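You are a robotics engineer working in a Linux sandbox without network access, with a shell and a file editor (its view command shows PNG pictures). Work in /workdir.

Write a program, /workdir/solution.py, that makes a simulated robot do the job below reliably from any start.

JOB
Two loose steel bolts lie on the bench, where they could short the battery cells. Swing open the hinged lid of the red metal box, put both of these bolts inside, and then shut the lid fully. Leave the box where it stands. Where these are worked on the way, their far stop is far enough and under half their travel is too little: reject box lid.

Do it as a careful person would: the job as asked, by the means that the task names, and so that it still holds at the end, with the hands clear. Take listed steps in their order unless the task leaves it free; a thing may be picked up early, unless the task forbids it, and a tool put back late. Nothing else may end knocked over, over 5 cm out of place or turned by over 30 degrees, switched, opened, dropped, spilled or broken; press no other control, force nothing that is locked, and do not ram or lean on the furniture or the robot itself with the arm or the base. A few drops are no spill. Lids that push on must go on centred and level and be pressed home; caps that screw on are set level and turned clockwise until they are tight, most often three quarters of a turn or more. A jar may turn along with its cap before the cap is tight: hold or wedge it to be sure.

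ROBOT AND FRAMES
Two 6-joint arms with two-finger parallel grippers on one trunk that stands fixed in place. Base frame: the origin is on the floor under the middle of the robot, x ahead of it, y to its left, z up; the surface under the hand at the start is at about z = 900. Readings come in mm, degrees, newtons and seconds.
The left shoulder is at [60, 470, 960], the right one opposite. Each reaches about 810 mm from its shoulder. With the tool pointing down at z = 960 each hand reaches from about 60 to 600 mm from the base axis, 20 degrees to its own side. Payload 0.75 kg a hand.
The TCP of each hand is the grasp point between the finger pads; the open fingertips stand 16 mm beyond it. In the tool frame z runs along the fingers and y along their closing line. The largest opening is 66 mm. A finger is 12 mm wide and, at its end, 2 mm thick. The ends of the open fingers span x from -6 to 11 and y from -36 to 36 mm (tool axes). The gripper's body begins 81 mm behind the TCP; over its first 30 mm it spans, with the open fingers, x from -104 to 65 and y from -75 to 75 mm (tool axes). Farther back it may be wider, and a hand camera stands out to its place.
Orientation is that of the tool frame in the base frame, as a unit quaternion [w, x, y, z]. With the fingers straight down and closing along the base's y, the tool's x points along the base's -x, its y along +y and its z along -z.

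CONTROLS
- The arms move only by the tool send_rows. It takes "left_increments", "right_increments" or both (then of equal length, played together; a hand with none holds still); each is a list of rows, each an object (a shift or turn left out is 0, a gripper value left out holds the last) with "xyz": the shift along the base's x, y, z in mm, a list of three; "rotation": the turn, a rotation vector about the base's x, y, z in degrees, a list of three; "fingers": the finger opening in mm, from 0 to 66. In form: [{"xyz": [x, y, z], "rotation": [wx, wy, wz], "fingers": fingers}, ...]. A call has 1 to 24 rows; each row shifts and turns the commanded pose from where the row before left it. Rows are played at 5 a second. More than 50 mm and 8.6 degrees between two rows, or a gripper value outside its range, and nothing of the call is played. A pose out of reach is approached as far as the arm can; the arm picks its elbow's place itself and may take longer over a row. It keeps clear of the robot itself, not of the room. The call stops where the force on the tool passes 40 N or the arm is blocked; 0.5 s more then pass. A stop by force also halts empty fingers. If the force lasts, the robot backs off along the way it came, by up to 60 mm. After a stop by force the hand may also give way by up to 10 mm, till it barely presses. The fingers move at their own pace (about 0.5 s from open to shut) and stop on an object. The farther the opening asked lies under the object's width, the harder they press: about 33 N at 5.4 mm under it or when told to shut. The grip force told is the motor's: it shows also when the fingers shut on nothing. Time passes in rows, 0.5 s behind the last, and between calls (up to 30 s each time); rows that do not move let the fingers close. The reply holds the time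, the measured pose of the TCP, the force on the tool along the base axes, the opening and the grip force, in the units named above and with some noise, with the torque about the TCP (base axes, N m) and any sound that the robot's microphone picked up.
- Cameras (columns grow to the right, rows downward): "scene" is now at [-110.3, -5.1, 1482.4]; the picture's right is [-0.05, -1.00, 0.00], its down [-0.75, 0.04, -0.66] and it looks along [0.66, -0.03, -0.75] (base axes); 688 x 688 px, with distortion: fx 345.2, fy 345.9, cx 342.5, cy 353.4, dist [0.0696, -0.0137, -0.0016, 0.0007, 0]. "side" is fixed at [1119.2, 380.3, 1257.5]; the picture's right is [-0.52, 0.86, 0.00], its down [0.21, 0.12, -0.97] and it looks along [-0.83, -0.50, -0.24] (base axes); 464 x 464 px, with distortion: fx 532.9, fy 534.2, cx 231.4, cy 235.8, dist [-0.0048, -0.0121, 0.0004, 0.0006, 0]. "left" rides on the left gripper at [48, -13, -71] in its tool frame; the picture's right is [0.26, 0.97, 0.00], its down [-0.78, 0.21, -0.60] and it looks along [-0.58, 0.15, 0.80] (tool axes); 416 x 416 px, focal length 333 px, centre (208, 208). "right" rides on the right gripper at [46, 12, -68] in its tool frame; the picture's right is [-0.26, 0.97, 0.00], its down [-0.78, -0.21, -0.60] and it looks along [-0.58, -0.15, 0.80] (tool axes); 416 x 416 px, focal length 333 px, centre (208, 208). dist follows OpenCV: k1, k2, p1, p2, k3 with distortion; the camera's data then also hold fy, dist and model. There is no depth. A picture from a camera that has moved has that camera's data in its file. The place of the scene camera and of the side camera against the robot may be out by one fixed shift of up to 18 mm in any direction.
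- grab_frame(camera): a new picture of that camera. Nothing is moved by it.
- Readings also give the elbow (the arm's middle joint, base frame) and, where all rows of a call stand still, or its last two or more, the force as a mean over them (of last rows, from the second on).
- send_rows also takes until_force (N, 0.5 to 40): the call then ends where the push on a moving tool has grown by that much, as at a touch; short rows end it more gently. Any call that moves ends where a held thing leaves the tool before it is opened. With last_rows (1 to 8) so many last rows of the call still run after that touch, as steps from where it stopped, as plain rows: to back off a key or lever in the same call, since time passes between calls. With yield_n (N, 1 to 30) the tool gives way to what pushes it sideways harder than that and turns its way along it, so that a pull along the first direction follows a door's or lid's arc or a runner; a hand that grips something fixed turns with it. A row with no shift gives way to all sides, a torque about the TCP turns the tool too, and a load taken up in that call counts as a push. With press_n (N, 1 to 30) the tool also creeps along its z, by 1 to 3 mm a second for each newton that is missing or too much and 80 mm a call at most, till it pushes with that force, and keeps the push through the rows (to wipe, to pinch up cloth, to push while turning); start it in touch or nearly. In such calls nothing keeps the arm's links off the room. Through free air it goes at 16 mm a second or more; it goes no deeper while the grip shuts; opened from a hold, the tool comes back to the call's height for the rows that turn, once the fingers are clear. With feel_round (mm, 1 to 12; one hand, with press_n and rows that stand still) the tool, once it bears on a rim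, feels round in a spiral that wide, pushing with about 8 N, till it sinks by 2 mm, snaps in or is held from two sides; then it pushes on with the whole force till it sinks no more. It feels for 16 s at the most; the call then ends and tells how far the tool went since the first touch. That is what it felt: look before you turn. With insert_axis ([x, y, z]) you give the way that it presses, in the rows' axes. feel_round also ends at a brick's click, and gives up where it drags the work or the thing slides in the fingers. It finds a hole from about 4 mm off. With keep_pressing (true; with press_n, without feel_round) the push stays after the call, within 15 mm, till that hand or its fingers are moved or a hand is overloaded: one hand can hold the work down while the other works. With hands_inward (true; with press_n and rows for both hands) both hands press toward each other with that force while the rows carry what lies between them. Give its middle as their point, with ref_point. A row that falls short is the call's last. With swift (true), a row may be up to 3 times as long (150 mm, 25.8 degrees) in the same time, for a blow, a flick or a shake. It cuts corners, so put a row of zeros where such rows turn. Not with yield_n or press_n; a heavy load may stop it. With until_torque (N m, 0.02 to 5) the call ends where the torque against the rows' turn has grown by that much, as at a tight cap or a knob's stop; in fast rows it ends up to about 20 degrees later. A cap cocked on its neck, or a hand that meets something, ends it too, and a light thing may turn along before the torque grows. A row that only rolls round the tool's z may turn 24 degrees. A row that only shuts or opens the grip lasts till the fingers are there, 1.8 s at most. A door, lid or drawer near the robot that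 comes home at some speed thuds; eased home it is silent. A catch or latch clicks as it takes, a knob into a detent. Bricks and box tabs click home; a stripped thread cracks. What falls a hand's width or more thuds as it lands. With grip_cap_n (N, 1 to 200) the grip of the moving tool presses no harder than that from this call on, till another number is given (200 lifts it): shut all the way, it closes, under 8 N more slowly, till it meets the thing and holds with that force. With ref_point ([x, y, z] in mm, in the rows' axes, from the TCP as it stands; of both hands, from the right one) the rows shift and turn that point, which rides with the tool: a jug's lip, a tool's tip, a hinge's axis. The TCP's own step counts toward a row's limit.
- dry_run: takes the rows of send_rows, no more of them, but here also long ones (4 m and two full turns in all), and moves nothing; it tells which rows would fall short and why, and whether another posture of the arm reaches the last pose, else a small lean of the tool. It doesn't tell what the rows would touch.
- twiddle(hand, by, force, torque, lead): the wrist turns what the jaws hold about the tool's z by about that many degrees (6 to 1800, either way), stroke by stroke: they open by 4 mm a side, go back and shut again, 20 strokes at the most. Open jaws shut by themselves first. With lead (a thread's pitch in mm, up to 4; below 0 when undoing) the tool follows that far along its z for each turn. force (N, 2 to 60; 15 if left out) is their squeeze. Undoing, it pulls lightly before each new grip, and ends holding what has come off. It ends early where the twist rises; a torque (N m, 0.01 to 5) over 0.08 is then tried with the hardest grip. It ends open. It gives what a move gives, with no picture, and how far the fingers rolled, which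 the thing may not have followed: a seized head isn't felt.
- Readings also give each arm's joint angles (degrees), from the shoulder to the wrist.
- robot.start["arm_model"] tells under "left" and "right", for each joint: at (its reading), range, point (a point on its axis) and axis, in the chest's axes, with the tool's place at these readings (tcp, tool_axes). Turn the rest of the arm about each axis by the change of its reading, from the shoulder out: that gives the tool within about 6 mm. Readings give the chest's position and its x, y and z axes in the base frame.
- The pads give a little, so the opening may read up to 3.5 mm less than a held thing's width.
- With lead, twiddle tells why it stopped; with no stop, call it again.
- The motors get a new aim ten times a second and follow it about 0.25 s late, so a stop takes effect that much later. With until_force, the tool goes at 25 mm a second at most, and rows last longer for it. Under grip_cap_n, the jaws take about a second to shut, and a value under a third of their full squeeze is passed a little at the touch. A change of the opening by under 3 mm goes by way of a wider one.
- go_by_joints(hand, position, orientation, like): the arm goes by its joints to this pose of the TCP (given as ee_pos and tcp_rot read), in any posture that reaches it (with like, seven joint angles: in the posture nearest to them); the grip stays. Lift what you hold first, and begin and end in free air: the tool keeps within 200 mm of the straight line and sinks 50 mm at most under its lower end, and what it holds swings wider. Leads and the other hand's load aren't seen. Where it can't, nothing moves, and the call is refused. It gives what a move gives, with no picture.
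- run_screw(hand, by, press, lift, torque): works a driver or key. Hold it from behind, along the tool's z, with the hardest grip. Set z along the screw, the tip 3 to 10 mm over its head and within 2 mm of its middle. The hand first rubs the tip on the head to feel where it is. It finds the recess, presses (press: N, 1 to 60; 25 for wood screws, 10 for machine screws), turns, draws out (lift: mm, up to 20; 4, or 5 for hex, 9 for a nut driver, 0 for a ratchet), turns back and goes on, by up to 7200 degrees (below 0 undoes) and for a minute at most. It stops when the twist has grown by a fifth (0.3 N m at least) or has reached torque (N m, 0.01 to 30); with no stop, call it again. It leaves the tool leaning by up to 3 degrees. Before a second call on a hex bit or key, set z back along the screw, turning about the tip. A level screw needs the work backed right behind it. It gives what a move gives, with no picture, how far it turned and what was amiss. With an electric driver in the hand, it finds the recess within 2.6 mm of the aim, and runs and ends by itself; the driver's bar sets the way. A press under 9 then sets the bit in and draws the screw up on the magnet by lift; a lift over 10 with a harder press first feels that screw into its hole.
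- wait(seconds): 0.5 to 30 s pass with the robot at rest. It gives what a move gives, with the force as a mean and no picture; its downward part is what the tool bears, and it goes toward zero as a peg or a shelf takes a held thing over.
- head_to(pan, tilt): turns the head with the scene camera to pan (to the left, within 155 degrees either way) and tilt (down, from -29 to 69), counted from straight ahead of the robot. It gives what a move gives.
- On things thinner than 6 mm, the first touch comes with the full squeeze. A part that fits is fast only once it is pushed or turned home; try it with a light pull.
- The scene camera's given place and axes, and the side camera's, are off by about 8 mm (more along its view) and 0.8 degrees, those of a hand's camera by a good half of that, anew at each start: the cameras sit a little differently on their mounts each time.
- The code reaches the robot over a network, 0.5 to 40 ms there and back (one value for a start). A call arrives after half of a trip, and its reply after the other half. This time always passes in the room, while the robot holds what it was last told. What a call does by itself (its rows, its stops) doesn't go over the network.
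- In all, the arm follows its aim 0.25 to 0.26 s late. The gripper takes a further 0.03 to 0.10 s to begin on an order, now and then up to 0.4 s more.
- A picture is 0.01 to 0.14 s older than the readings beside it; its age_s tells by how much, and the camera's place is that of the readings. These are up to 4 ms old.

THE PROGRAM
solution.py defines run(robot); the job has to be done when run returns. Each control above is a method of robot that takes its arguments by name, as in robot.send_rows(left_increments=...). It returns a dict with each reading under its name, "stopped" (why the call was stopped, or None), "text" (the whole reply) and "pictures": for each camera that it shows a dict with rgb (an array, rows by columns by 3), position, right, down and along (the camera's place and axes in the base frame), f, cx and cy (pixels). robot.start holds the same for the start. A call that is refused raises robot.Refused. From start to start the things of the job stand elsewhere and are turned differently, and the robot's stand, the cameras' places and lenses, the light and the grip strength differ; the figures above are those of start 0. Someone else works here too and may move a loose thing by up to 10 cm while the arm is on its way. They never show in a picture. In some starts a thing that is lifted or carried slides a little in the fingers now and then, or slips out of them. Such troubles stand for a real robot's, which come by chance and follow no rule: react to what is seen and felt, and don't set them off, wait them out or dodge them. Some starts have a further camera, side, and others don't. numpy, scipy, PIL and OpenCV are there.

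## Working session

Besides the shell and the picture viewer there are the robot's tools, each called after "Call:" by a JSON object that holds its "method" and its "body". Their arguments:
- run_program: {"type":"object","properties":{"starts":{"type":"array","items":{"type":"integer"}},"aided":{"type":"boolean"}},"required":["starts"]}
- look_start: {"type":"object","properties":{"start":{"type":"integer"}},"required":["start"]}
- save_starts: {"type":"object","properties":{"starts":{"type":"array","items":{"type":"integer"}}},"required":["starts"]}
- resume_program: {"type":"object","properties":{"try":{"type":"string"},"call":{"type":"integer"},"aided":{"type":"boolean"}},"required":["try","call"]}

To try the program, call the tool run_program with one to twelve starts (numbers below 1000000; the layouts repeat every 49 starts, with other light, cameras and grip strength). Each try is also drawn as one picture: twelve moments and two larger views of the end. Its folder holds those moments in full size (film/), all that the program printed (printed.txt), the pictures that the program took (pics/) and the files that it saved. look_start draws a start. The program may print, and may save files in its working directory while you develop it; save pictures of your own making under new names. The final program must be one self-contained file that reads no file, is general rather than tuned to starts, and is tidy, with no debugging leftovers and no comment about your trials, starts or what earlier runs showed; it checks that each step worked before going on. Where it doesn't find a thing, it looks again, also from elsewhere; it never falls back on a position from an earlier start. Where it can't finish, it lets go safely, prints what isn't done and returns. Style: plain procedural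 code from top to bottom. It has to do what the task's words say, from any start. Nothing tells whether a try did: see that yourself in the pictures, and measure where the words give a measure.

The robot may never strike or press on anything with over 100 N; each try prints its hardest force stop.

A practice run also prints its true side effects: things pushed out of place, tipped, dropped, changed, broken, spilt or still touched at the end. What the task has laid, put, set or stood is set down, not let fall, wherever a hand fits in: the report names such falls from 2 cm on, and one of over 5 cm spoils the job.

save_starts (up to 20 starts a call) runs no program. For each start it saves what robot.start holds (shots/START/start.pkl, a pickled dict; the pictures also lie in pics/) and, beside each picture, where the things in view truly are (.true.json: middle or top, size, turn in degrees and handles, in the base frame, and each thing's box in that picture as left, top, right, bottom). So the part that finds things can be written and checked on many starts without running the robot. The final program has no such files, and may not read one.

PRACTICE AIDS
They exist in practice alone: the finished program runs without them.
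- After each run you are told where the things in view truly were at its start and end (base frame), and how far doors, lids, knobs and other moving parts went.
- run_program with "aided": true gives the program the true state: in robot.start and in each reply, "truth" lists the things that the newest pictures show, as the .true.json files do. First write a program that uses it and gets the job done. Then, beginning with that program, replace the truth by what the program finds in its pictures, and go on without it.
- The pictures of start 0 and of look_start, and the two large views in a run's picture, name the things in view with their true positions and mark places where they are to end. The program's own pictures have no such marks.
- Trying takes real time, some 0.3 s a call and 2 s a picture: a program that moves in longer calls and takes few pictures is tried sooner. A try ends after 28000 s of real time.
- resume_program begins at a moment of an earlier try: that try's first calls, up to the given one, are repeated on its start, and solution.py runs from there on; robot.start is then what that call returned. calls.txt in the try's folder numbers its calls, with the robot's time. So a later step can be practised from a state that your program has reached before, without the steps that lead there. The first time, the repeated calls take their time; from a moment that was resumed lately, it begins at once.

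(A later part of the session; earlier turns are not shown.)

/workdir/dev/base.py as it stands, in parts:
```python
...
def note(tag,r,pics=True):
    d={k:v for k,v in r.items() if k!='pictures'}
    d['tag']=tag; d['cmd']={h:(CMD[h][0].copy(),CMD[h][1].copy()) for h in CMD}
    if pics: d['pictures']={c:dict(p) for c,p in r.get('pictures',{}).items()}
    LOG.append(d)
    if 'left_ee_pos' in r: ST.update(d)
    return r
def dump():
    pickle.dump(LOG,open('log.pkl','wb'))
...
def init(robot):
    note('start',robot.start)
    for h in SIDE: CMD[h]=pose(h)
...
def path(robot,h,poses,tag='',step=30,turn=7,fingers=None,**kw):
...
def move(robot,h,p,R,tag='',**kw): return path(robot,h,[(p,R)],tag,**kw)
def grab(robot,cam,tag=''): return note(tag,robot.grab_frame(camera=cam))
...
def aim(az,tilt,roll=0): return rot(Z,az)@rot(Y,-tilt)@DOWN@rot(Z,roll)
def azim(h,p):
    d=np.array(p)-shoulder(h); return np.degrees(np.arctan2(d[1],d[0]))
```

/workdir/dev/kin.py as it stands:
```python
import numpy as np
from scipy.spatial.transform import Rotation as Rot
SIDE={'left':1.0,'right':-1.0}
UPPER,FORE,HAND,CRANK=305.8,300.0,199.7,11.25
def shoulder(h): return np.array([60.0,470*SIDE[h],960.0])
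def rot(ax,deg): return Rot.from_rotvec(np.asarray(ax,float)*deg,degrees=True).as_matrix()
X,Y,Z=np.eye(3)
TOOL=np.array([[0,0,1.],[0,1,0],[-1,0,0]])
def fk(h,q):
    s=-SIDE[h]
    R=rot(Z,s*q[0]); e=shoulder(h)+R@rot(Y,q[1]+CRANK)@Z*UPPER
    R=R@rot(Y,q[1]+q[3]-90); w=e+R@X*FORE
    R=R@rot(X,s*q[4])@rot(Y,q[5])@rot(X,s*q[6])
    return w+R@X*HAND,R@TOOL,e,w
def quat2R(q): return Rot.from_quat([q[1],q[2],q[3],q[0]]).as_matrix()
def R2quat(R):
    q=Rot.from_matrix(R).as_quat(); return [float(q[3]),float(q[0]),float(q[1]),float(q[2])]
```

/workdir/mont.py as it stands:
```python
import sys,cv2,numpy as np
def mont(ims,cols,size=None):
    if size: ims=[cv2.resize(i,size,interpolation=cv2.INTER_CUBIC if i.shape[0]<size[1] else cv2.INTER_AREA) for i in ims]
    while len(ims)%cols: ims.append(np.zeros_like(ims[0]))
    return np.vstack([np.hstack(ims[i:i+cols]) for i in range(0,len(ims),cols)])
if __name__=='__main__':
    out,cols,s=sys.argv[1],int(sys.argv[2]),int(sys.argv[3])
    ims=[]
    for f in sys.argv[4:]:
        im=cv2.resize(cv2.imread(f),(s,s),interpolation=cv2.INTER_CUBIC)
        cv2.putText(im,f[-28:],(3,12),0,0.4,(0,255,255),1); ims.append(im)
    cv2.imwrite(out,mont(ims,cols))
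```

View /workdir/my/a.png

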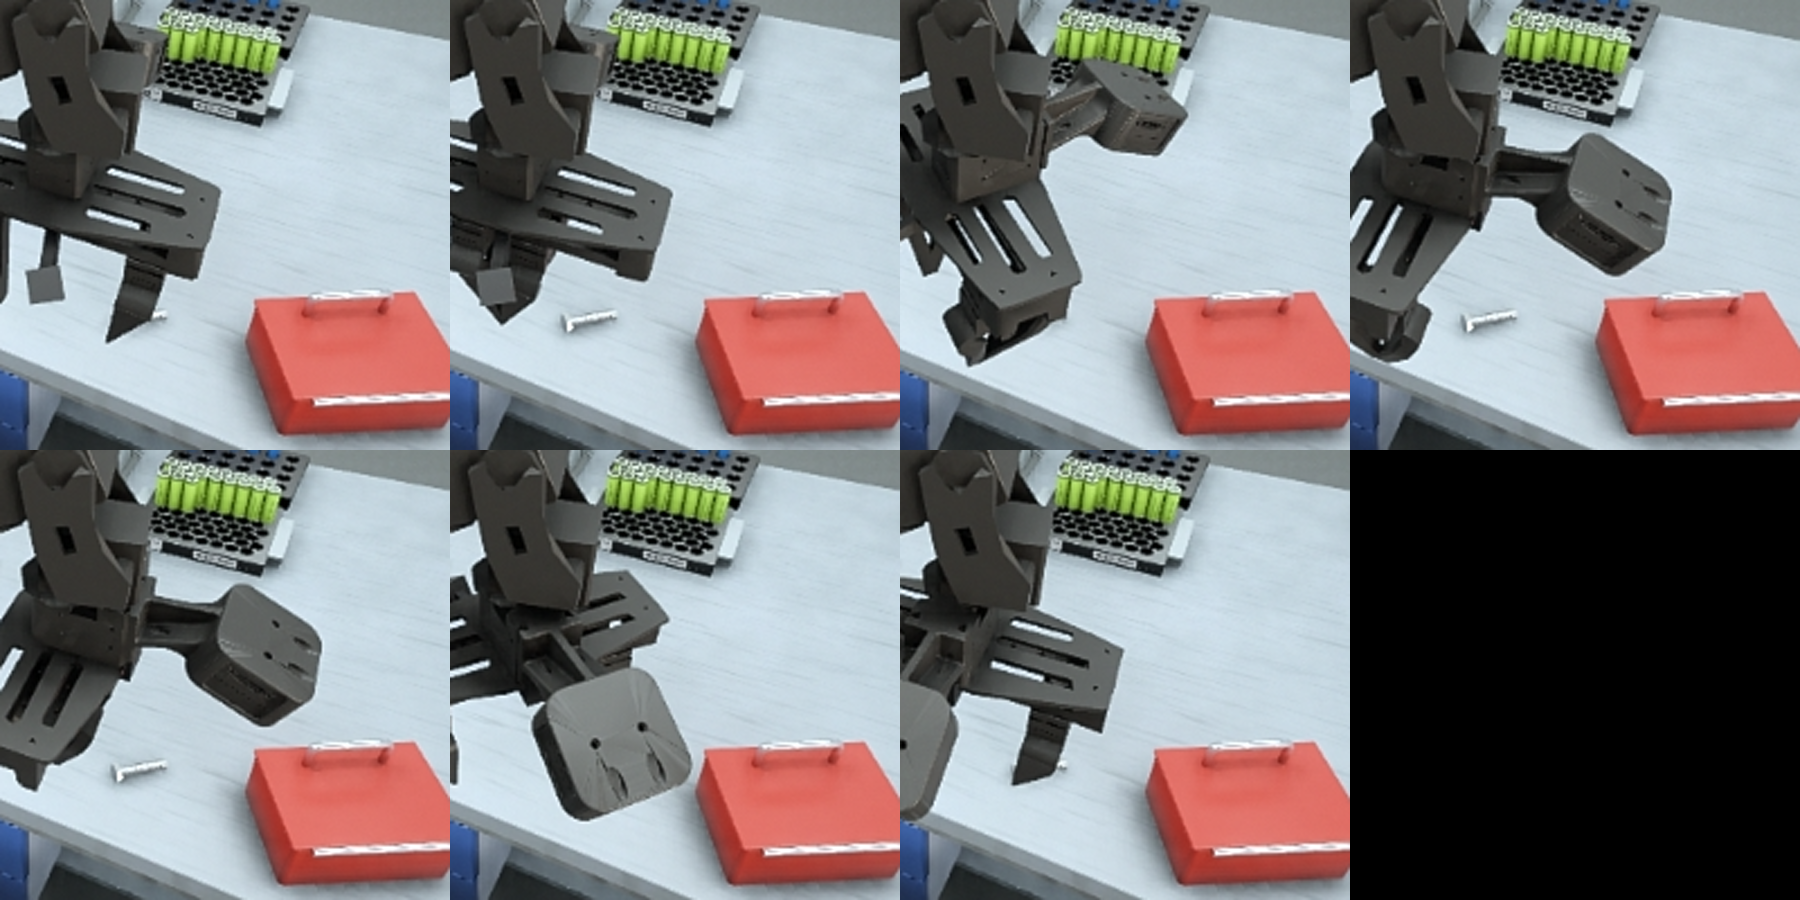

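View /workdir/my/b.png

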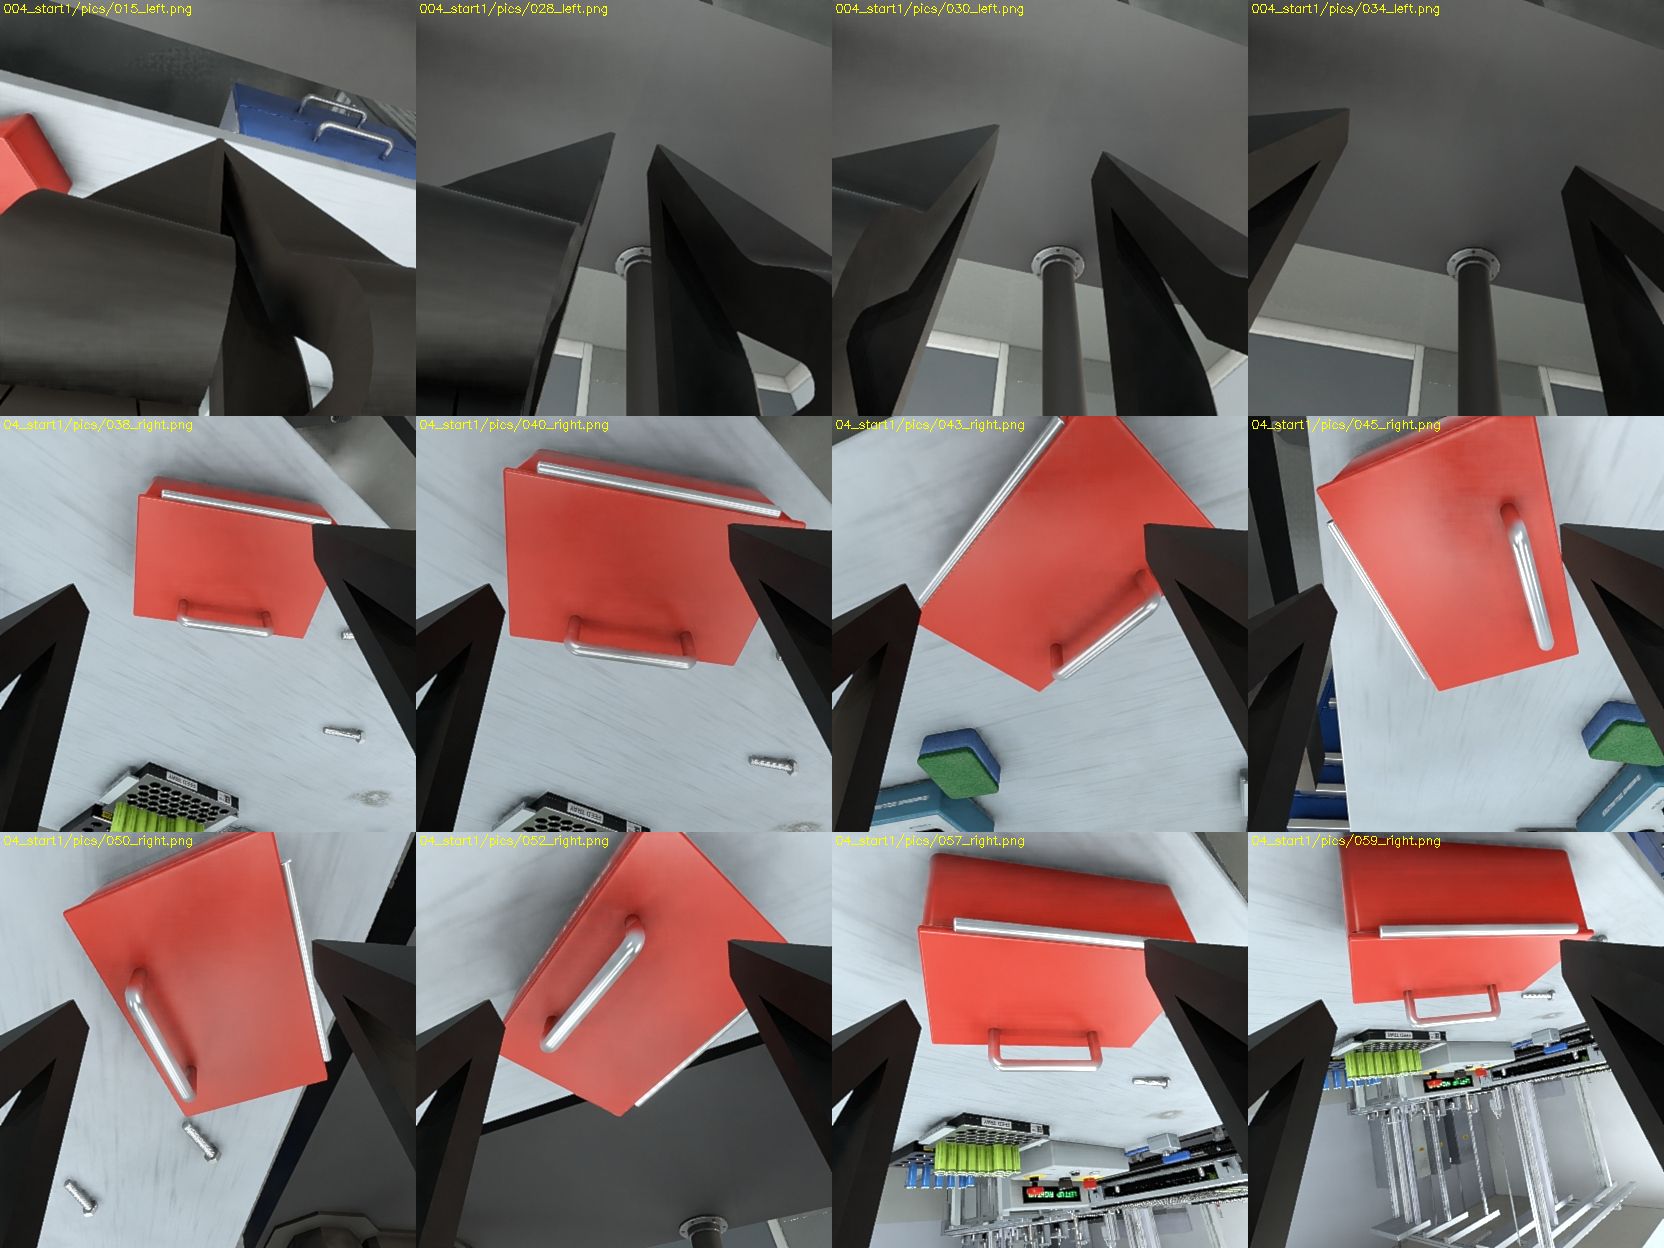

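```bash
cd /workdir; cat >> dev/base.py <<'E'
def truth(name,r=None): return [t for t in (r or ST)['truth'] if t['name']==name]
def tshow():
    print('    truth',[(t['name'][-4:],t['centre'],t.get('now',t.get('yaw')),t.get('tilt')) for t in ST['truth'] if t['name'] in('bolt','reject box','reject box lid')])
E
cat > dev/e2.py <<'E'
def run(robot):
    init(robot)
    box=truth('reject box')[0]; lid=truth('reject box lid')[0]
    h='right'
    ax=np.array(lid['axis']); ax/=np.linalg.norm(ax); pv=np.array(lid['pivot']); hd=np.array(lid['handles'][0])
    H=lambda a: pv+rot(ax,a)@(hd-pv)
    az=np.degrees(np.arctan2(ax[1],ax[0])); a0=azim(h,hd); az=a0+(az-a0+90)%180-90
    R0=aim(az,15)
    Rr=lambda a: rot(ax,a*0.4)@R0
    P=lambda a,d=0: H(a)-Rr(a)[:,2]*(5+d)
    move(robot,h,P(0,80),R0,'above',fingers=66); grab(robot,h,'box')
    move(robot,h,P(0,30),R0,'above'); grab(robot,h,'box')
    move(robot,h,P(0),R0,'at',step=8,fingers=30); grab(robot,h,'box'); grab(robot,'side')
    move(robot,h,P(0),R0,'shut',fingers=0,grip_cap_n=8); tshow(); grab(robot,h,'box')
    for a in (10,20,30,40):
        move(robot,h,P(a),Rr(a),f'a{a}',step=5); tshow()
    grab(robot,h,'box'); grab(robot,'side')
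    for a in (50,60,70,80):
        move(robot,h,P(a),Rr(a),f'a{a}',step=5); tshow()
    r=move(robot,h,P(a),Rr(a),f'open',fingers=30); tshow()
    note('w',robot.wait(seconds=2)); tshow(); grab(robot,h,'box'); grab(robot,'side')
    for a in (90,100,105):
        r=move(robot,h,P(a),Rr(a),f'a{a}',step=5); tshow()
    note('w',robot.wait(seconds=2)); tshow(); grab(robot,h,'box'); grab(robot,'side'); grab(robot,'scene')
    for a in (90,75,60,45,30,15,0):
        r=move(robot,h,P(a),Rr(a),f'a{a}',step=5); tshow()
        note('w',robot.wait(seconds=2)); tshow()
    print(r['text'])
    move(robot,h,P(0,80),R0,'above',fingers=66); tshow()
    move(robot,'right',[300,-470,1160],aim(0,0),'park')
    h='left'
    robot.head_to(pan=5,tilt=5)
    p=np.array([150,-30,1500.])
    for roll in (0,90,180):
        move(robot,h,p if roll else [200,100,1400],aim(-85,90,roll),'show',fingers=66)
        move(robot,h,p,aim(-85,90,roll),'show',fingers=66)
        grab(robot,'scene',f'shape{roll}')
        if roll==90:
            move(robot,h,*CMD[h],'shut',fingers=12); grab(robot,'scene',f'shut{roll}')
    dump()
E
cat dev/kin.py dev/base.py dev/e2.py > solution.py
```

```text
(no output)
```

Call:
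{"method": "run_program", "body": {"starts": [33], "aided": true}}

```text
start 33: the program ran to its end; ended at 73 s after 58 calls; force stops 0; side effects: none; picture: runs/005_start33/film.png
truly, at the start (base frame, mm): reject box lid middle [456.0, -133.0, 965.0], turned to -0.0 degrees (shut 0.0, open 105.0); bolt middle [425.0, -4.0, 909.0], turned 155.0 degrees; reject box middle [454.0, -131.0, 930.0], turned 53.0 degrees; bolt middle [357.0, 196.0, 909.0], turned -102.0 degrees; air valve middle [652.0, 550.0, 954.0], turned to 0.0 degrees (shut 90.0, open 0.0); cleaning sponge middle [575.0, -315.0, 916.0]; upper bench drawer middle [395.0, 350.0, 745.0], slid to 0.0 (shut 0.0, open 290.0)
truly, at the end (base frame, mm): reject box lid middle [442.0, -111.0, 965.0], turned to -0.0 degrees (shut 0.0, open 105.0); bolt middle [425.0, -2.0, 909.0], turned 159.0 degrees; reject box middle [440.0, -109.0, 930.0], turned 55.0 degrees; bolt middle [357.0, 196.0, 909.0], turned -102.0 degrees; cleaning sponge middle [575.0, -315.0, 916.0]; mode dial middle [660.0, -485.0, 962.0], turned to -0.0 degrees (shut -55.0, open 55.0); start button middle [650.0, -553.0, 955.0], slid to -0.0 (shut 0.0, open 4.0); contact arm middle [726.0, -400.0, 1075.0], turned to 108.0 degrees (shut 0.0, open 108.0); cell analyser middle [685.0, -470.0, 961.0], turned -90.0 degrees
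truly, parts that move: reject box lid turns from 0 (shut) to 105 (open) degrees: -0 at the start, -0 to 66.3 on the way, -0 at the end; air valve turns from 90 (shut) to 0 (open) degrees: 0 at the start, 0 to 0 on the way, 0 at the end; upper bench drawer slides from 0 (shut) to 290 (open) mm: 0 at the start, 0 to 0 on the way, 0 at the end; contact arm turns from 0 (shut) to 108 (open) degrees: 108 at the start, 108 to 108 on the way, 108 at the end; mode dial turns from -55 (shut) to 55 (open) degrees: -0 at the start, -0 to -0 on the way, -0 at the end; start button slides from 0 (shut) to 4 (open) mm: -0 at the start, -0 to -0 on the way, -0 at the end; bench scale tare button slides from 0 (shut) to 2 (open) mm: -0 at the start, -0 to -0 on the way, -0 at the end
 -0.3, -0.4]
left_ft_torque: [-0.01, -0.02, -0.01]
left_width: 65.9
left_grasp_force: 0.0
left_joint angles: [-0.2, -19.1, 0.0, 90.7, 0.1, 109.1, -0.2]
left_elbow: [17.4, 471.5, 1261.0]
right_ee_pos: [470.3, -147.8, 1013.5]
right_tcp_rot: [0.124, -0.439, 0.887, 0.074]
right_wrist_force: [1.0, 4.1, 18.3]
right_ft_torque: [-0.4, 0.56, 0.1]
right_width: 31.1
right_grasp_force: 1.3
right_joint angles: [35.9, 22.2, 0.0, 69.7, 6.1, 72.7, -17.9]
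right_elbow: [198.4, -371.4, 1214.9]
right joints allow a turn about the tool's z of: [190.0, -150.0]
chest position: [-0.3, 0.0, 960.0]
chest axes: [[1.0, 0.0, 0.0003], [0.0, 1.0, 0.0], [-0.0003, 0.0, 1.0]]
head pan, tilt: [-1.4, 45.9]
55.8 above right cmd [ 464.6 -166.4 1073.1] err [ -0.1  -0.3 -19.7] rot [-0.7  3.1  0.6] F [0.2, 1.9, -7.4] w 65.9 g 0.0 q [34.5, 22.1, 0.0, 61.6, 5.9, 85.0, -18.1] stop None pics [] {}
    truth [(' lid', [442.0, -111.0, 965.0], -0.0, None), ('bolt', [425.0, -2.0, 909.0], 159.0, 0), (' box', [440.0, -109.0, 930.0], 55.0, 0), ('bolt', [357.0, 196.0, 909.0], -102.0, 0)]
58.7 park right cmd [ 300. -470. 1160.] err [ 5.7  0.1 -0.8] rot [1.1 0.6 0.5] F [11.3, 0.0, 7.4] w 65.9 g 0.1 q [-0.9, -18.0, 0.0, 89.5, 1.2, 109.2, -1.0] stop None pics [] {}
64.1 show left cmd [ 200.  100. 1400.] err [ 2.1 -1.1 -7. ] rot [0.6 0.3 0.3] F [-4.0, 8.2, -11.7] w 65.9 g 0.0 q [54.3, -21.8, 0.0, 85.1, 51.8, 40.1, -44.4] stop None pics [] {}
66.0 show left cmd [ 150.  -30. 1500.] err [  5.6  10.3 -15. ] rot [0.1 0.1 0.1] F [-1.6, 7.2, -7.7] w 65.9 g 0.1 q [75.0, 17.0, 0.0, 14.5, 11.5, 59.2, -5.9] stop None pics [] {}
69.1 show left cmd [ 150.  -30. 1500.] err [  2.6  10.1 -17.4] rot [ 0.9  0.4 -1.1] F [-1.8, 1.4, 0.8] w 65.9 g 0.1 q [74.8, 18.6, 0.0, 11.2, 12.8, 61.7, -96.1] stop None pics [] {}
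69.8 show left cmd [ 150.  -30. 1500.] err [  2.6  10.1 -17.3] rot [ 0.9  0.3 -1. ] F [-1.2, 1.1, 1.3] w 65.9 g 0.1 q [74.8, 18.6, 0.0, 11.2, 12.8, 61.8, -96.2] stop None pics [] {}
70.9 shut left cmd [ 150.  -30. 1500.] err [  4.8  10.1 -17.5] rot [ 0.9  0.2 -0.5] F [-0.4, -0.9, 6.5] w 12.3 g 0.1 q [74.8, 19.8, 0.0, 8.9, 12.0, 62.8, -95.7] stop None pics [] {}
72.2 show left cmd [ 150.  -30. 1500.] err [  7.1  -1.8 -29.7] rot [-5.4 90.1  1.2] F [-0.2, -2.3, -4.2] w 66.1 g 0.1 q [74.8, 20.5, 0.0, 10.2, 12.4, 62.2, -96.1] stop None pics [] {}
72.8 show left cmd [ 150.  -30. 1500.] err [  7.   -1.7 -29.6] rot [-5.4 90.1  1.2] F [0.5, -2.3, -3.9] w 66.1 g 0.0 q [74.8, 20.4, 0.0, 10.2, 12.4, 62.2, -96.1] stop None pics [] {}
```

```bash
cd /workdir; grep -E "cmd|truth" runs/005_start33/printed.txt | sed -e 's/ stop None pics.*//' -e "s/('bolt'[^)]*)//g" -e 's/ q \[.*//'| head -70; python3 mont.py my/b.png 4 416 runs/005_start33/pics/0*_{right,side}.png; python3 mont.py my/a.png 3 688 $(ls runs/005_start33/pics/0*_scene.png | tail -4 | head -3)
```

```text
2.1 above right cmd [ 464.6 -166.4 1073.1] err [-5.4 -3.  -0. ] rot [0.2 1.6 0. ] F [-17.1, -10.4, -7.6] w 65.7 g 0.1
3.1 above right cmd [ 472.5 -156.2 1024.8] err [-1.5 -4.6  5.8] rot [ 0.5  0.9 -0.1] F [3.2, 1.1, 6.1] w 65.7 g 0.1
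4.4 at right cmd [ 477.2 -150.   995.8] err [-0.9 -4.9  4.8] rot [0.6 0.7 0.1] F [3.3, 1.3, 6.4] w 30.1 g 0.0
6.5 shut right cmd [ 477.2 -150.   995.8] err [-1.5 -4.9  1.9] rot [ 0.7  0.9 -0.2] F [-4.1, -3.1, 2.3] w 7.5 g 23.7
    truth [(' lid', [456.0, -133.0, 965.0], -0.0, None), , (' box', [454.0, -131.0, 930.0], 53.0, 0), ]
7.8 a10 right cmd [ 472.  -146.  1009.8] err [  1.9  -7.5 -10.8] rot [-0.2  1.9 -0.5] F [-4.0, -5.6, -6.4] w 7.5 g 23.3
    truth [(' lid', [455.0, -132.0, 966.0], 1.5, None), , (' box', [453.0, -130.0, 930.0], 53.0, 0), ]
9.2 a20 right cmd [ 464.9 -140.5 1022.4] err [  3.5  -7.6 -19.4] rot [-1.   2.9 -0.3] F [0.6, -2.9, -8.6] w 7.5 g 23.2
    truth [(' lid', [451.0, -128.0, 970.0], 5.1, None), , (' box', [450.0, -127.0, 930.0], 54.0, 0), ]
10.4 a30 right cmd [ 456.2 -133.8 1033.2] err [  3.1  -6.  -20.4] rot [-1.1  2.7 -0.3] F [5.3, 0.9, -6.5] w 7.4 g 23.0
    truth [(' lid', [446.0, -122.0, 977.0], 13.0, None), , (' box', [446.0, -122.0, 930.0], 55.0, 0), ]
11.8 a40 right cmd [ 446.1 -126.  1042.1] err [  3.9  -5.8 -18.8] rot [-1.   2.5 -0.2] F [8.5, 2.6, -4.0] w 7.5 g 23.4
    truth [(' lid', [442.0, -117.0, 986.0], 22.3, None), , (' box', [444.0, -118.0, 930.0], 55.0, 0), ]
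13.1 a50 right cmd [ 434.9 -117.4 1048.6] err [  5.   -5.9 -16.8] rot [-1.4  2.1 -0. ] F [4.0, -1.8, -6.9] w 7.4 g 22.7
    truth [(' lid', [437.0, -112.0, 994.0], 31.5, None), , (' box', [442.0, -115.0, 930.0], 56.0, 0), ]
14.4 a60 right cmd [ 423.  -108.2 1052.6] err [  5.1  -5.2 -13.6] rot [-1.   1.9 -0. ] F [3.7, -1.3, -5.5] w 7.4 g 22.7
    truth [(' lid', [430.0, -105.0, 1001.0], 41.0, None), , (' box', [441.0, -112.0, 930.0], 56.0, 0), ]
15.8 a70 right cmd [ 410.7  -98.7 1054. ] err [ 4.3 -3.6 -9.3] rot [-0.5  1.6  0.2] F [4.7, 1.2, -0.8] w 7.5 g 22.2
    truth [(' lid', [423.0, -97.0, 1008.0], 52.0, None), , (' box', [440.0, -109.0, 930.0], 55.0, 0), ]
17.1 a80 right cmd [ 398.4  -89.2 1052.7] err [-1.  -1.3 -4.6] rot [0.4 1.8 0.2] F [4.4, 4.3, 1.3] w 7.5 g 22.9
    truth [(' lid', [413.0, -90.0, 1014.0], 66.3, None), , (' box', [440.0, -109.0, 930.0], 55.0, 0), ]
18.0 open right cmd [ 398.4  -89.2 1052.7] err [-1.6 -1.1 -3.9] rot [0.1 1.5 0.3] F [2.8, 2.6, 2.1] w 30.6 g 0.1
    truth [(' lid', [442.0, -111.0, 965.0], -0.0, None), , (' box', [440.0, -109.0, 930.0], 55.0, 0), ]
    truth [(' lid', [442.0, -111.0, 965.0], -0.0, None), , (' box', [440.0, -109.0, 930.0], 55.0, 0), ]
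21.8 a90 right cmd [ 386.5  -80.  1048.7] err [-2.3 -1.7  3.7] rot [1.  1.2 0.7] F [-0.2, -2.5, 2.5] w 30.6 g 0.1
    truth [(' lid', [442.0, -111.0, 965.0], -0.0, None), , (' box', [440.0, -109.0, 930.0], 55.0, 0), ]
23.1 a100 right cmd [ 375.2  -71.3 1042.2] err [-0.9 -1.8  3.4] rot [0.8 1.5 0.8] F [-2.2, -7.7, -1.0] w 30.6 g 0.0
    truth [(' lid', [442.0, -111.0, 965.0], -0.0, None), , (' box', [440.0, -109.0, 930.0], 55.0, 0), ]
24.0 a105 right cmd [ 370.   -67.2 1038.1] err [-0.7 -1.7  3.4] rot [1.  1.2 0.6] F [1.7, -1.9, 4.2] w 30.6 g 0.1
    truth [(' lid', [442.0, -111.0, 965.0], -0.0, None), , (' box', [440.0, -109.0, 930.0], 55.0, 0), ]
    truth [(' lid', [442.0, -111.0, 965.0], -0.0, None), , (' box', [440.0, -109.0, 930.0], 55.0, 0), ]
28.1 a90 right cmd [ 386.5  -80.  1048.7] err [ -3.3  -0.8 -19.4] rot [-2.2  2.5  0.6] F [-0.8, 2.4, -5.9] w 30.6 g 0.0
    truth [(' lid', [442.0, -111.0, 965.0], -0.0, None), , (' box', [440.0, -109.0, 930.0], 55.0, 0), ]
    truth [(' lid', [442.0, -111.0, 965.0], -0.0, None), , (' box', [440.0, -109.0, 930.0], 55.0, 0), ]
32.1 a75 right cmd [ 404.6  -93.9 1053.7] err [ -2.4  -0.3 -19.7] rot [-2.   2.7  0.4] F [1.1, 2.9, -6.2] w 30.6 g 0.0
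    truth [(' lid', [442.0, -111.0, 965.0], -0.0, None), , (' box', [440.0, -109.0, 930.0], 55.0, 0), ]
    truth [(' lid', [442.0, -111.0, 965.0], -0.0, None), , (' box', [440.0, -109.0, 930.0], 55.0, 0), ]
36.1 a60 right cmd [ 423.  -108.2 1052.6] err [ -2.2  -0.9 -19. ] rot [-1.9  2.6  0.5] F [-0.2, 1.9, -6.0] w 30.6 g 0.1
    truth [(' lid', [442.0, -111.0, 965.0], -0.0, None), , (' box', [440.0, -109.0, 930.0], 55.0, 0), ]
    truth [(' lid', [442.0, -111.0, 965.0], -0.0, None), , (' box', [440.0, -109.0, 930.0], 55.0, 0), ]
40.1 a45 right cmd [ 440.6 -121.8 1045.6] err [ -1.9  -0.6 -16.3] rot [-1.   2.4  0.1] F [7.7, 10.3, 0.7] w 30.6 g 0.1
    truth [(' lid', [442.0, -111.0, 965.0], -0.0, None), , (' box', [440.0, -109.0, 930.0], 55.0, 0), ]
    truth [(' lid', [442.0, -111.0, 965.0], -0.0, None), , (' box', [440.0, -109.0, 930.0], 55.0, 0), ]
44.1 a30 right cmd [ 456.2 -133.8 1033.2] err [-3.3 -1.2 -7.1] rot [-0.4  1.6  0.5] F [2.4, 2.3, 1.1] w 30.6 g 0.0
    truth [(' lid', [442.0, -111.0, 965.0], -0.0, None), , (' box', [440.0, -109.0, 930.0], 55.0, 0), ]
    truth [(' lid', [442.0, -111.0, 965.0], -0.0, None), , (' box', [440.0, -109.0, 930.0], 55.0, 0), ]
48.2 a15 right cmd [ 468.6 -143.4 1016.2] err [-4.  -1.9  3.2] rot [0.2 1.  0.5] F [-3.9, -1.4, 3.3] w 30.6 g 0.0
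    truth [(' lid', [442.0, -111.0, 965.0], -0.0, None), , (' box', [440.0, -109.0, 930.0], 55.0, 0), ]
    truth [(' lid', [442.0, -111.0, 965.0], -0.0, None), , (' box', [440.0, -109.0, 930.0], 55.0, 0), ]
52.2 a0 right cmd [ 477.2 -150.   995.8] err [-6.9  2.2 17.7] rot [2.  0.1 0.5] F [1.0, 4.1, 18.3] w 31.1 g 1.3
    truth [(' lid', [442.0, -111.0, 965.0], -0.0, None), , (' box', [440.0, -109.0, 930.0], 55.0, 0), ]
    truth [(' lid', [442.0, -111.0, 965.0], -0.0, None), , (' box', [440.0, -109.0, 930.0], 55.0, 0), ]
55.8 above right cmd [ 464.6 -166.4 1073.1] err [ -0.1  -0.3 -19.7] rot [-0.7  3.1  0.6] F [0.2, 1.9, -7.4] w 65.9 g 0.0
    truth [(' lid', [442.0, -111.0, 965.0], -0.0, None), , (' box', [440.0, -109.0, 930.0], 55.0, 0), ]
58.7 park right cmd [ 300. -470. 1160.] err [ 5.7  0.1 -0.8] rot [1.1 0.6 0.5] F [11.3, 0.0, 7.4] w 65.9 g 0.1
64.1 show left cmd [ 200.  100. 1400.] err [ 2.1 -1.1 -7. ] rot [0.6 0.3 0.3] F [-4.0, 8.2, -11.7] w 65.9 g 0.0
66.0 show left cmd [ 150.  -30. 1500.] err [  5.6  10.3 -15. ] rot [0.1 0.1 0.1] F [-1.6, 7.2, -7.7] w 65.9 g 0.1
69.1 show left cmd [ 150.  -30. 1500.] err [  2.6  10.1 -17.4] rot [ 0.9  0.4 -1.1] F [-1.8, 1.4, 0.8] w 65.9 g 0.1
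69.8 show left cmd [ 150.  -30. 1500.] err [  2.6  10.1 -17.3] rot [ 0.9  0.3 -1. ] F [-1.2, 1.1, 1.3] w 65.9 g 0.1
70.9 shut left cmd [ 150.  -30. 1500.] err [  4.8  10.1 -17.5] rot [ 0.9  0.2 -0.5] F [-0.4, -0.9, 6.5] w 12.3 g 0.1
72.2 show left cmd [ 150.  -30. 1500.] err [  7.1  -1.8 -29.7] rot [-5.4 90.1  1.2] F [-0.2, -2.3, -4.2] w 66.1 g 0.1
72.8 show left cmd [ 150.  -30. 1500.] err [  7.   -1.7 -29.6] rot [-5.4 90.1  1.2] F [0.5, -2.3, -3.9] w 66.1 g 0.0
```

View /workdir/my/b.png

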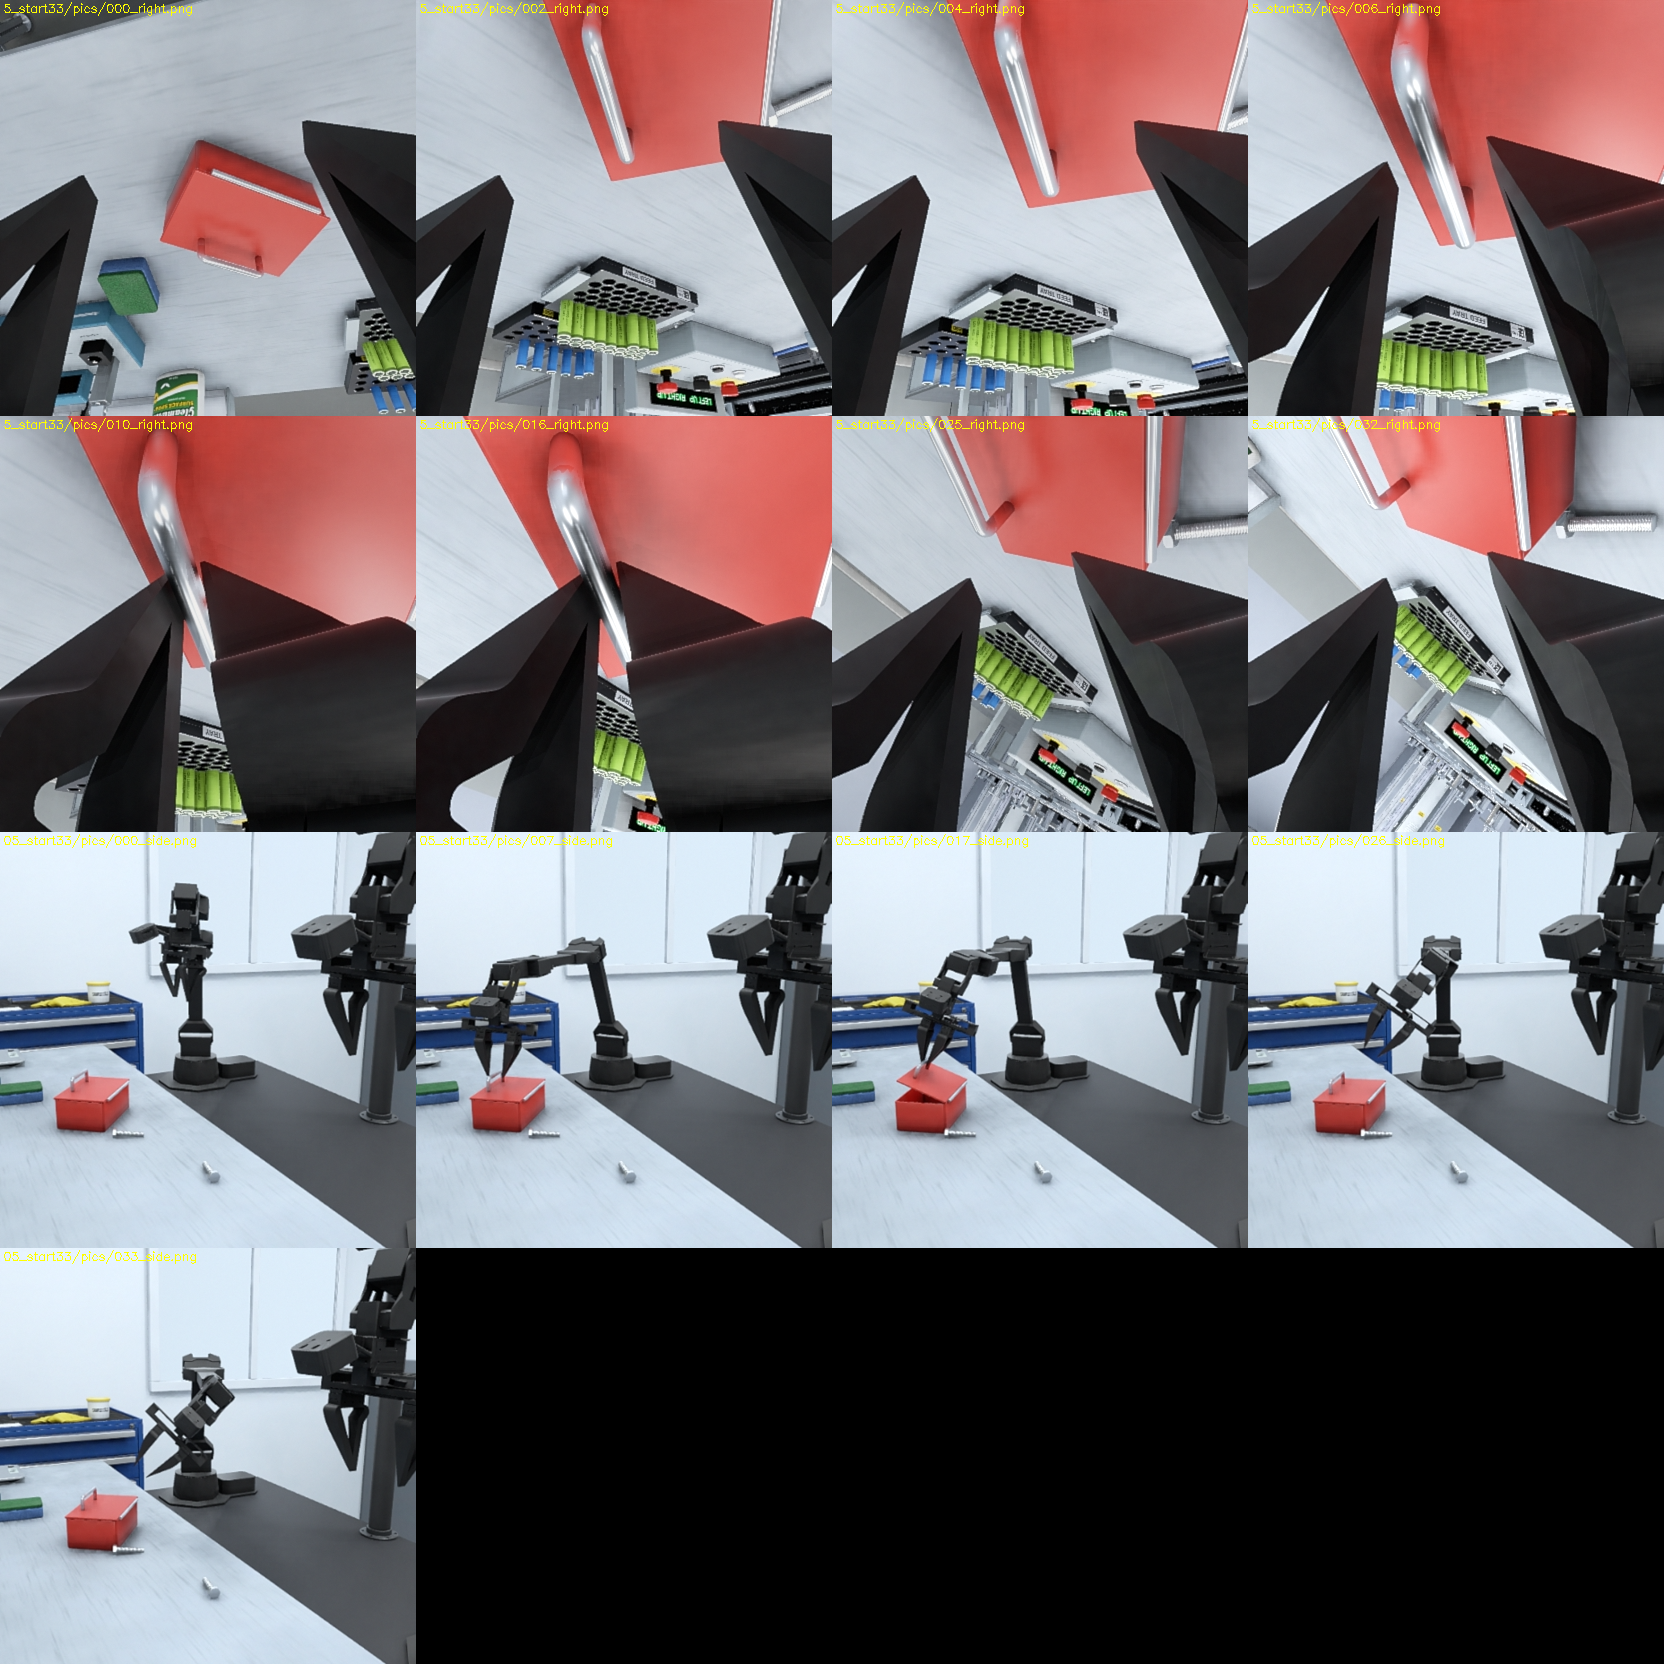

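View /workdir/my/a.png

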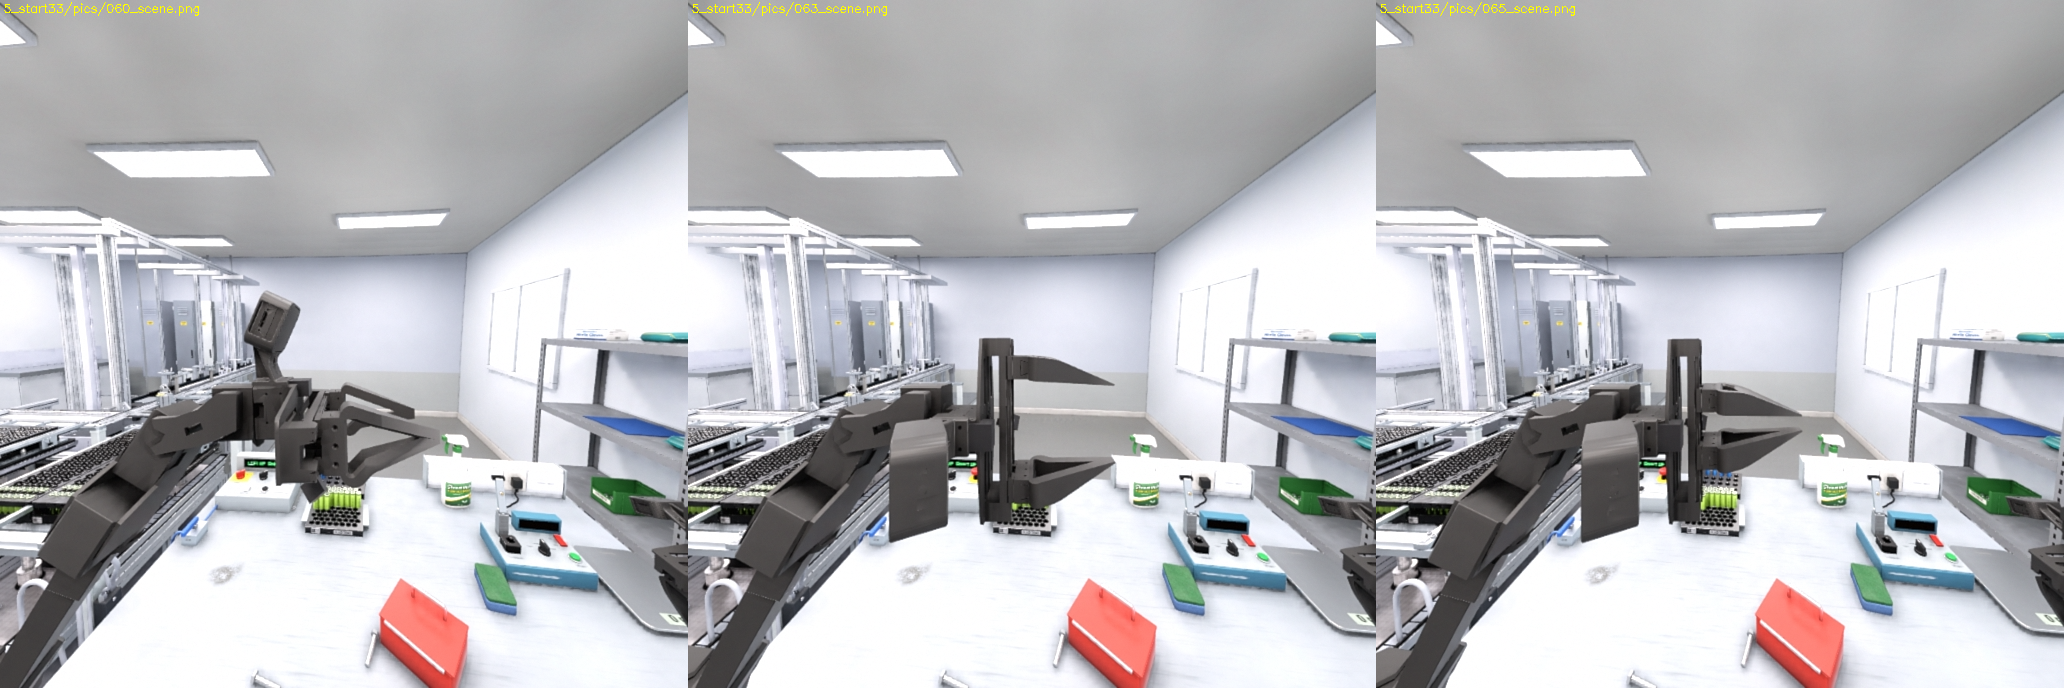

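```bash
cd /workdir; cat > dev/cam.py <<'E'
import numpy as np,cv2
def cam_axes(pic):
    A=np.array([pic['right'],pic['down'],pic['along']],float).T
    u,_,v=np.linalg.svd(A); return u@v
def project(pic,P,c=None,A=None):
    if c is None: c,A=np.array(pic['position']),cam_axes(pic)
    Q=(np.asarray(P,float)-c)@A; z=np.maximum(Q[...,2],1e-3)
    x,y=Q[...,0]/z,Q[...,1]/z
    if 'dist' in pic:
        k1,k2,p1,p2,k3=pic['dist']; r=x*x+y*y; g=1+k1*r+k2*r*r+k3*r**3
        x,y=x*g+2*p1*x*y+p2*(r+2*x*x),y*g+p1*(r+2*y*y)+2*p2*x*y
    return np.stack([pic['f']*x+pic['cx'],pic.get('fy',pic['f'])*y+pic['cy']],-1)
E
python3 - <<'E'
import sys; sys.path.insert(0,'dev')
from kin import *; from cam import *; import pickle
from mont import mont
L=pickle.load(open('runs/005_start33/log.pkl','rb'))
ims=[]
for d in L:
    if 'left_ee_pos' in d: st=d
    if d['tag'] in('shape0','shape90','shut90'):
        pic=d['pictures']['scene']; p=np.array(st['left_ee_pos']); R=quat2R(st['left_tcp_rot'])
        zz,uu=np.meshgrid(np.arange(-240,40,1/3),np.arange(-130,110,1/3))
        Rl=R.T@(pic['position']-p); print(Rl)
        P=np.stack([uu,np.sign(Rl[1])*35+0*uu,zz],-1) if d['tag']=='shape0' else np.stack([0*uu,uu,zz],-1)
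        for k in range(2 if d['tag']=='shape0' else 1):
            if k: P[...,1]=0
            uv=project(pic,p+P@R.T).astype(np.float32)
            im=cv2.remap(pic['rgb'][...,::-1].copy(),uv[...,0],uv[...,1],cv2.INTER_CUBIC)
            im=(255*(im/255.)**0.7).astype(np.uint8)
            for z in range(-240,40,20): cv2.line(im,((z+240)*3,0),((z+240)*3,999),(0,200,0),1); cv2.putText(im,str(z),((z+240)*3,12),0,0.4,(0,0,255))
            for z in range(-120,110,20): cv2.line(im,(0,(z+130)*3),(999,(z+130)*3),(0,200,0),1); cv2.putText(im,str(z),(0,(z+130)*3),0,0.4,(0,0,255))
            ims.append(im)
cv2.imwrite('my/a.png',mont(ims,2))
E
```

```text
[ -84.31757698 -239.2315651   -51.76721426]
[-237.43674053   85.27416858  -48.28996188]
[-239.02619823   85.78693449  -50.80992454]
```

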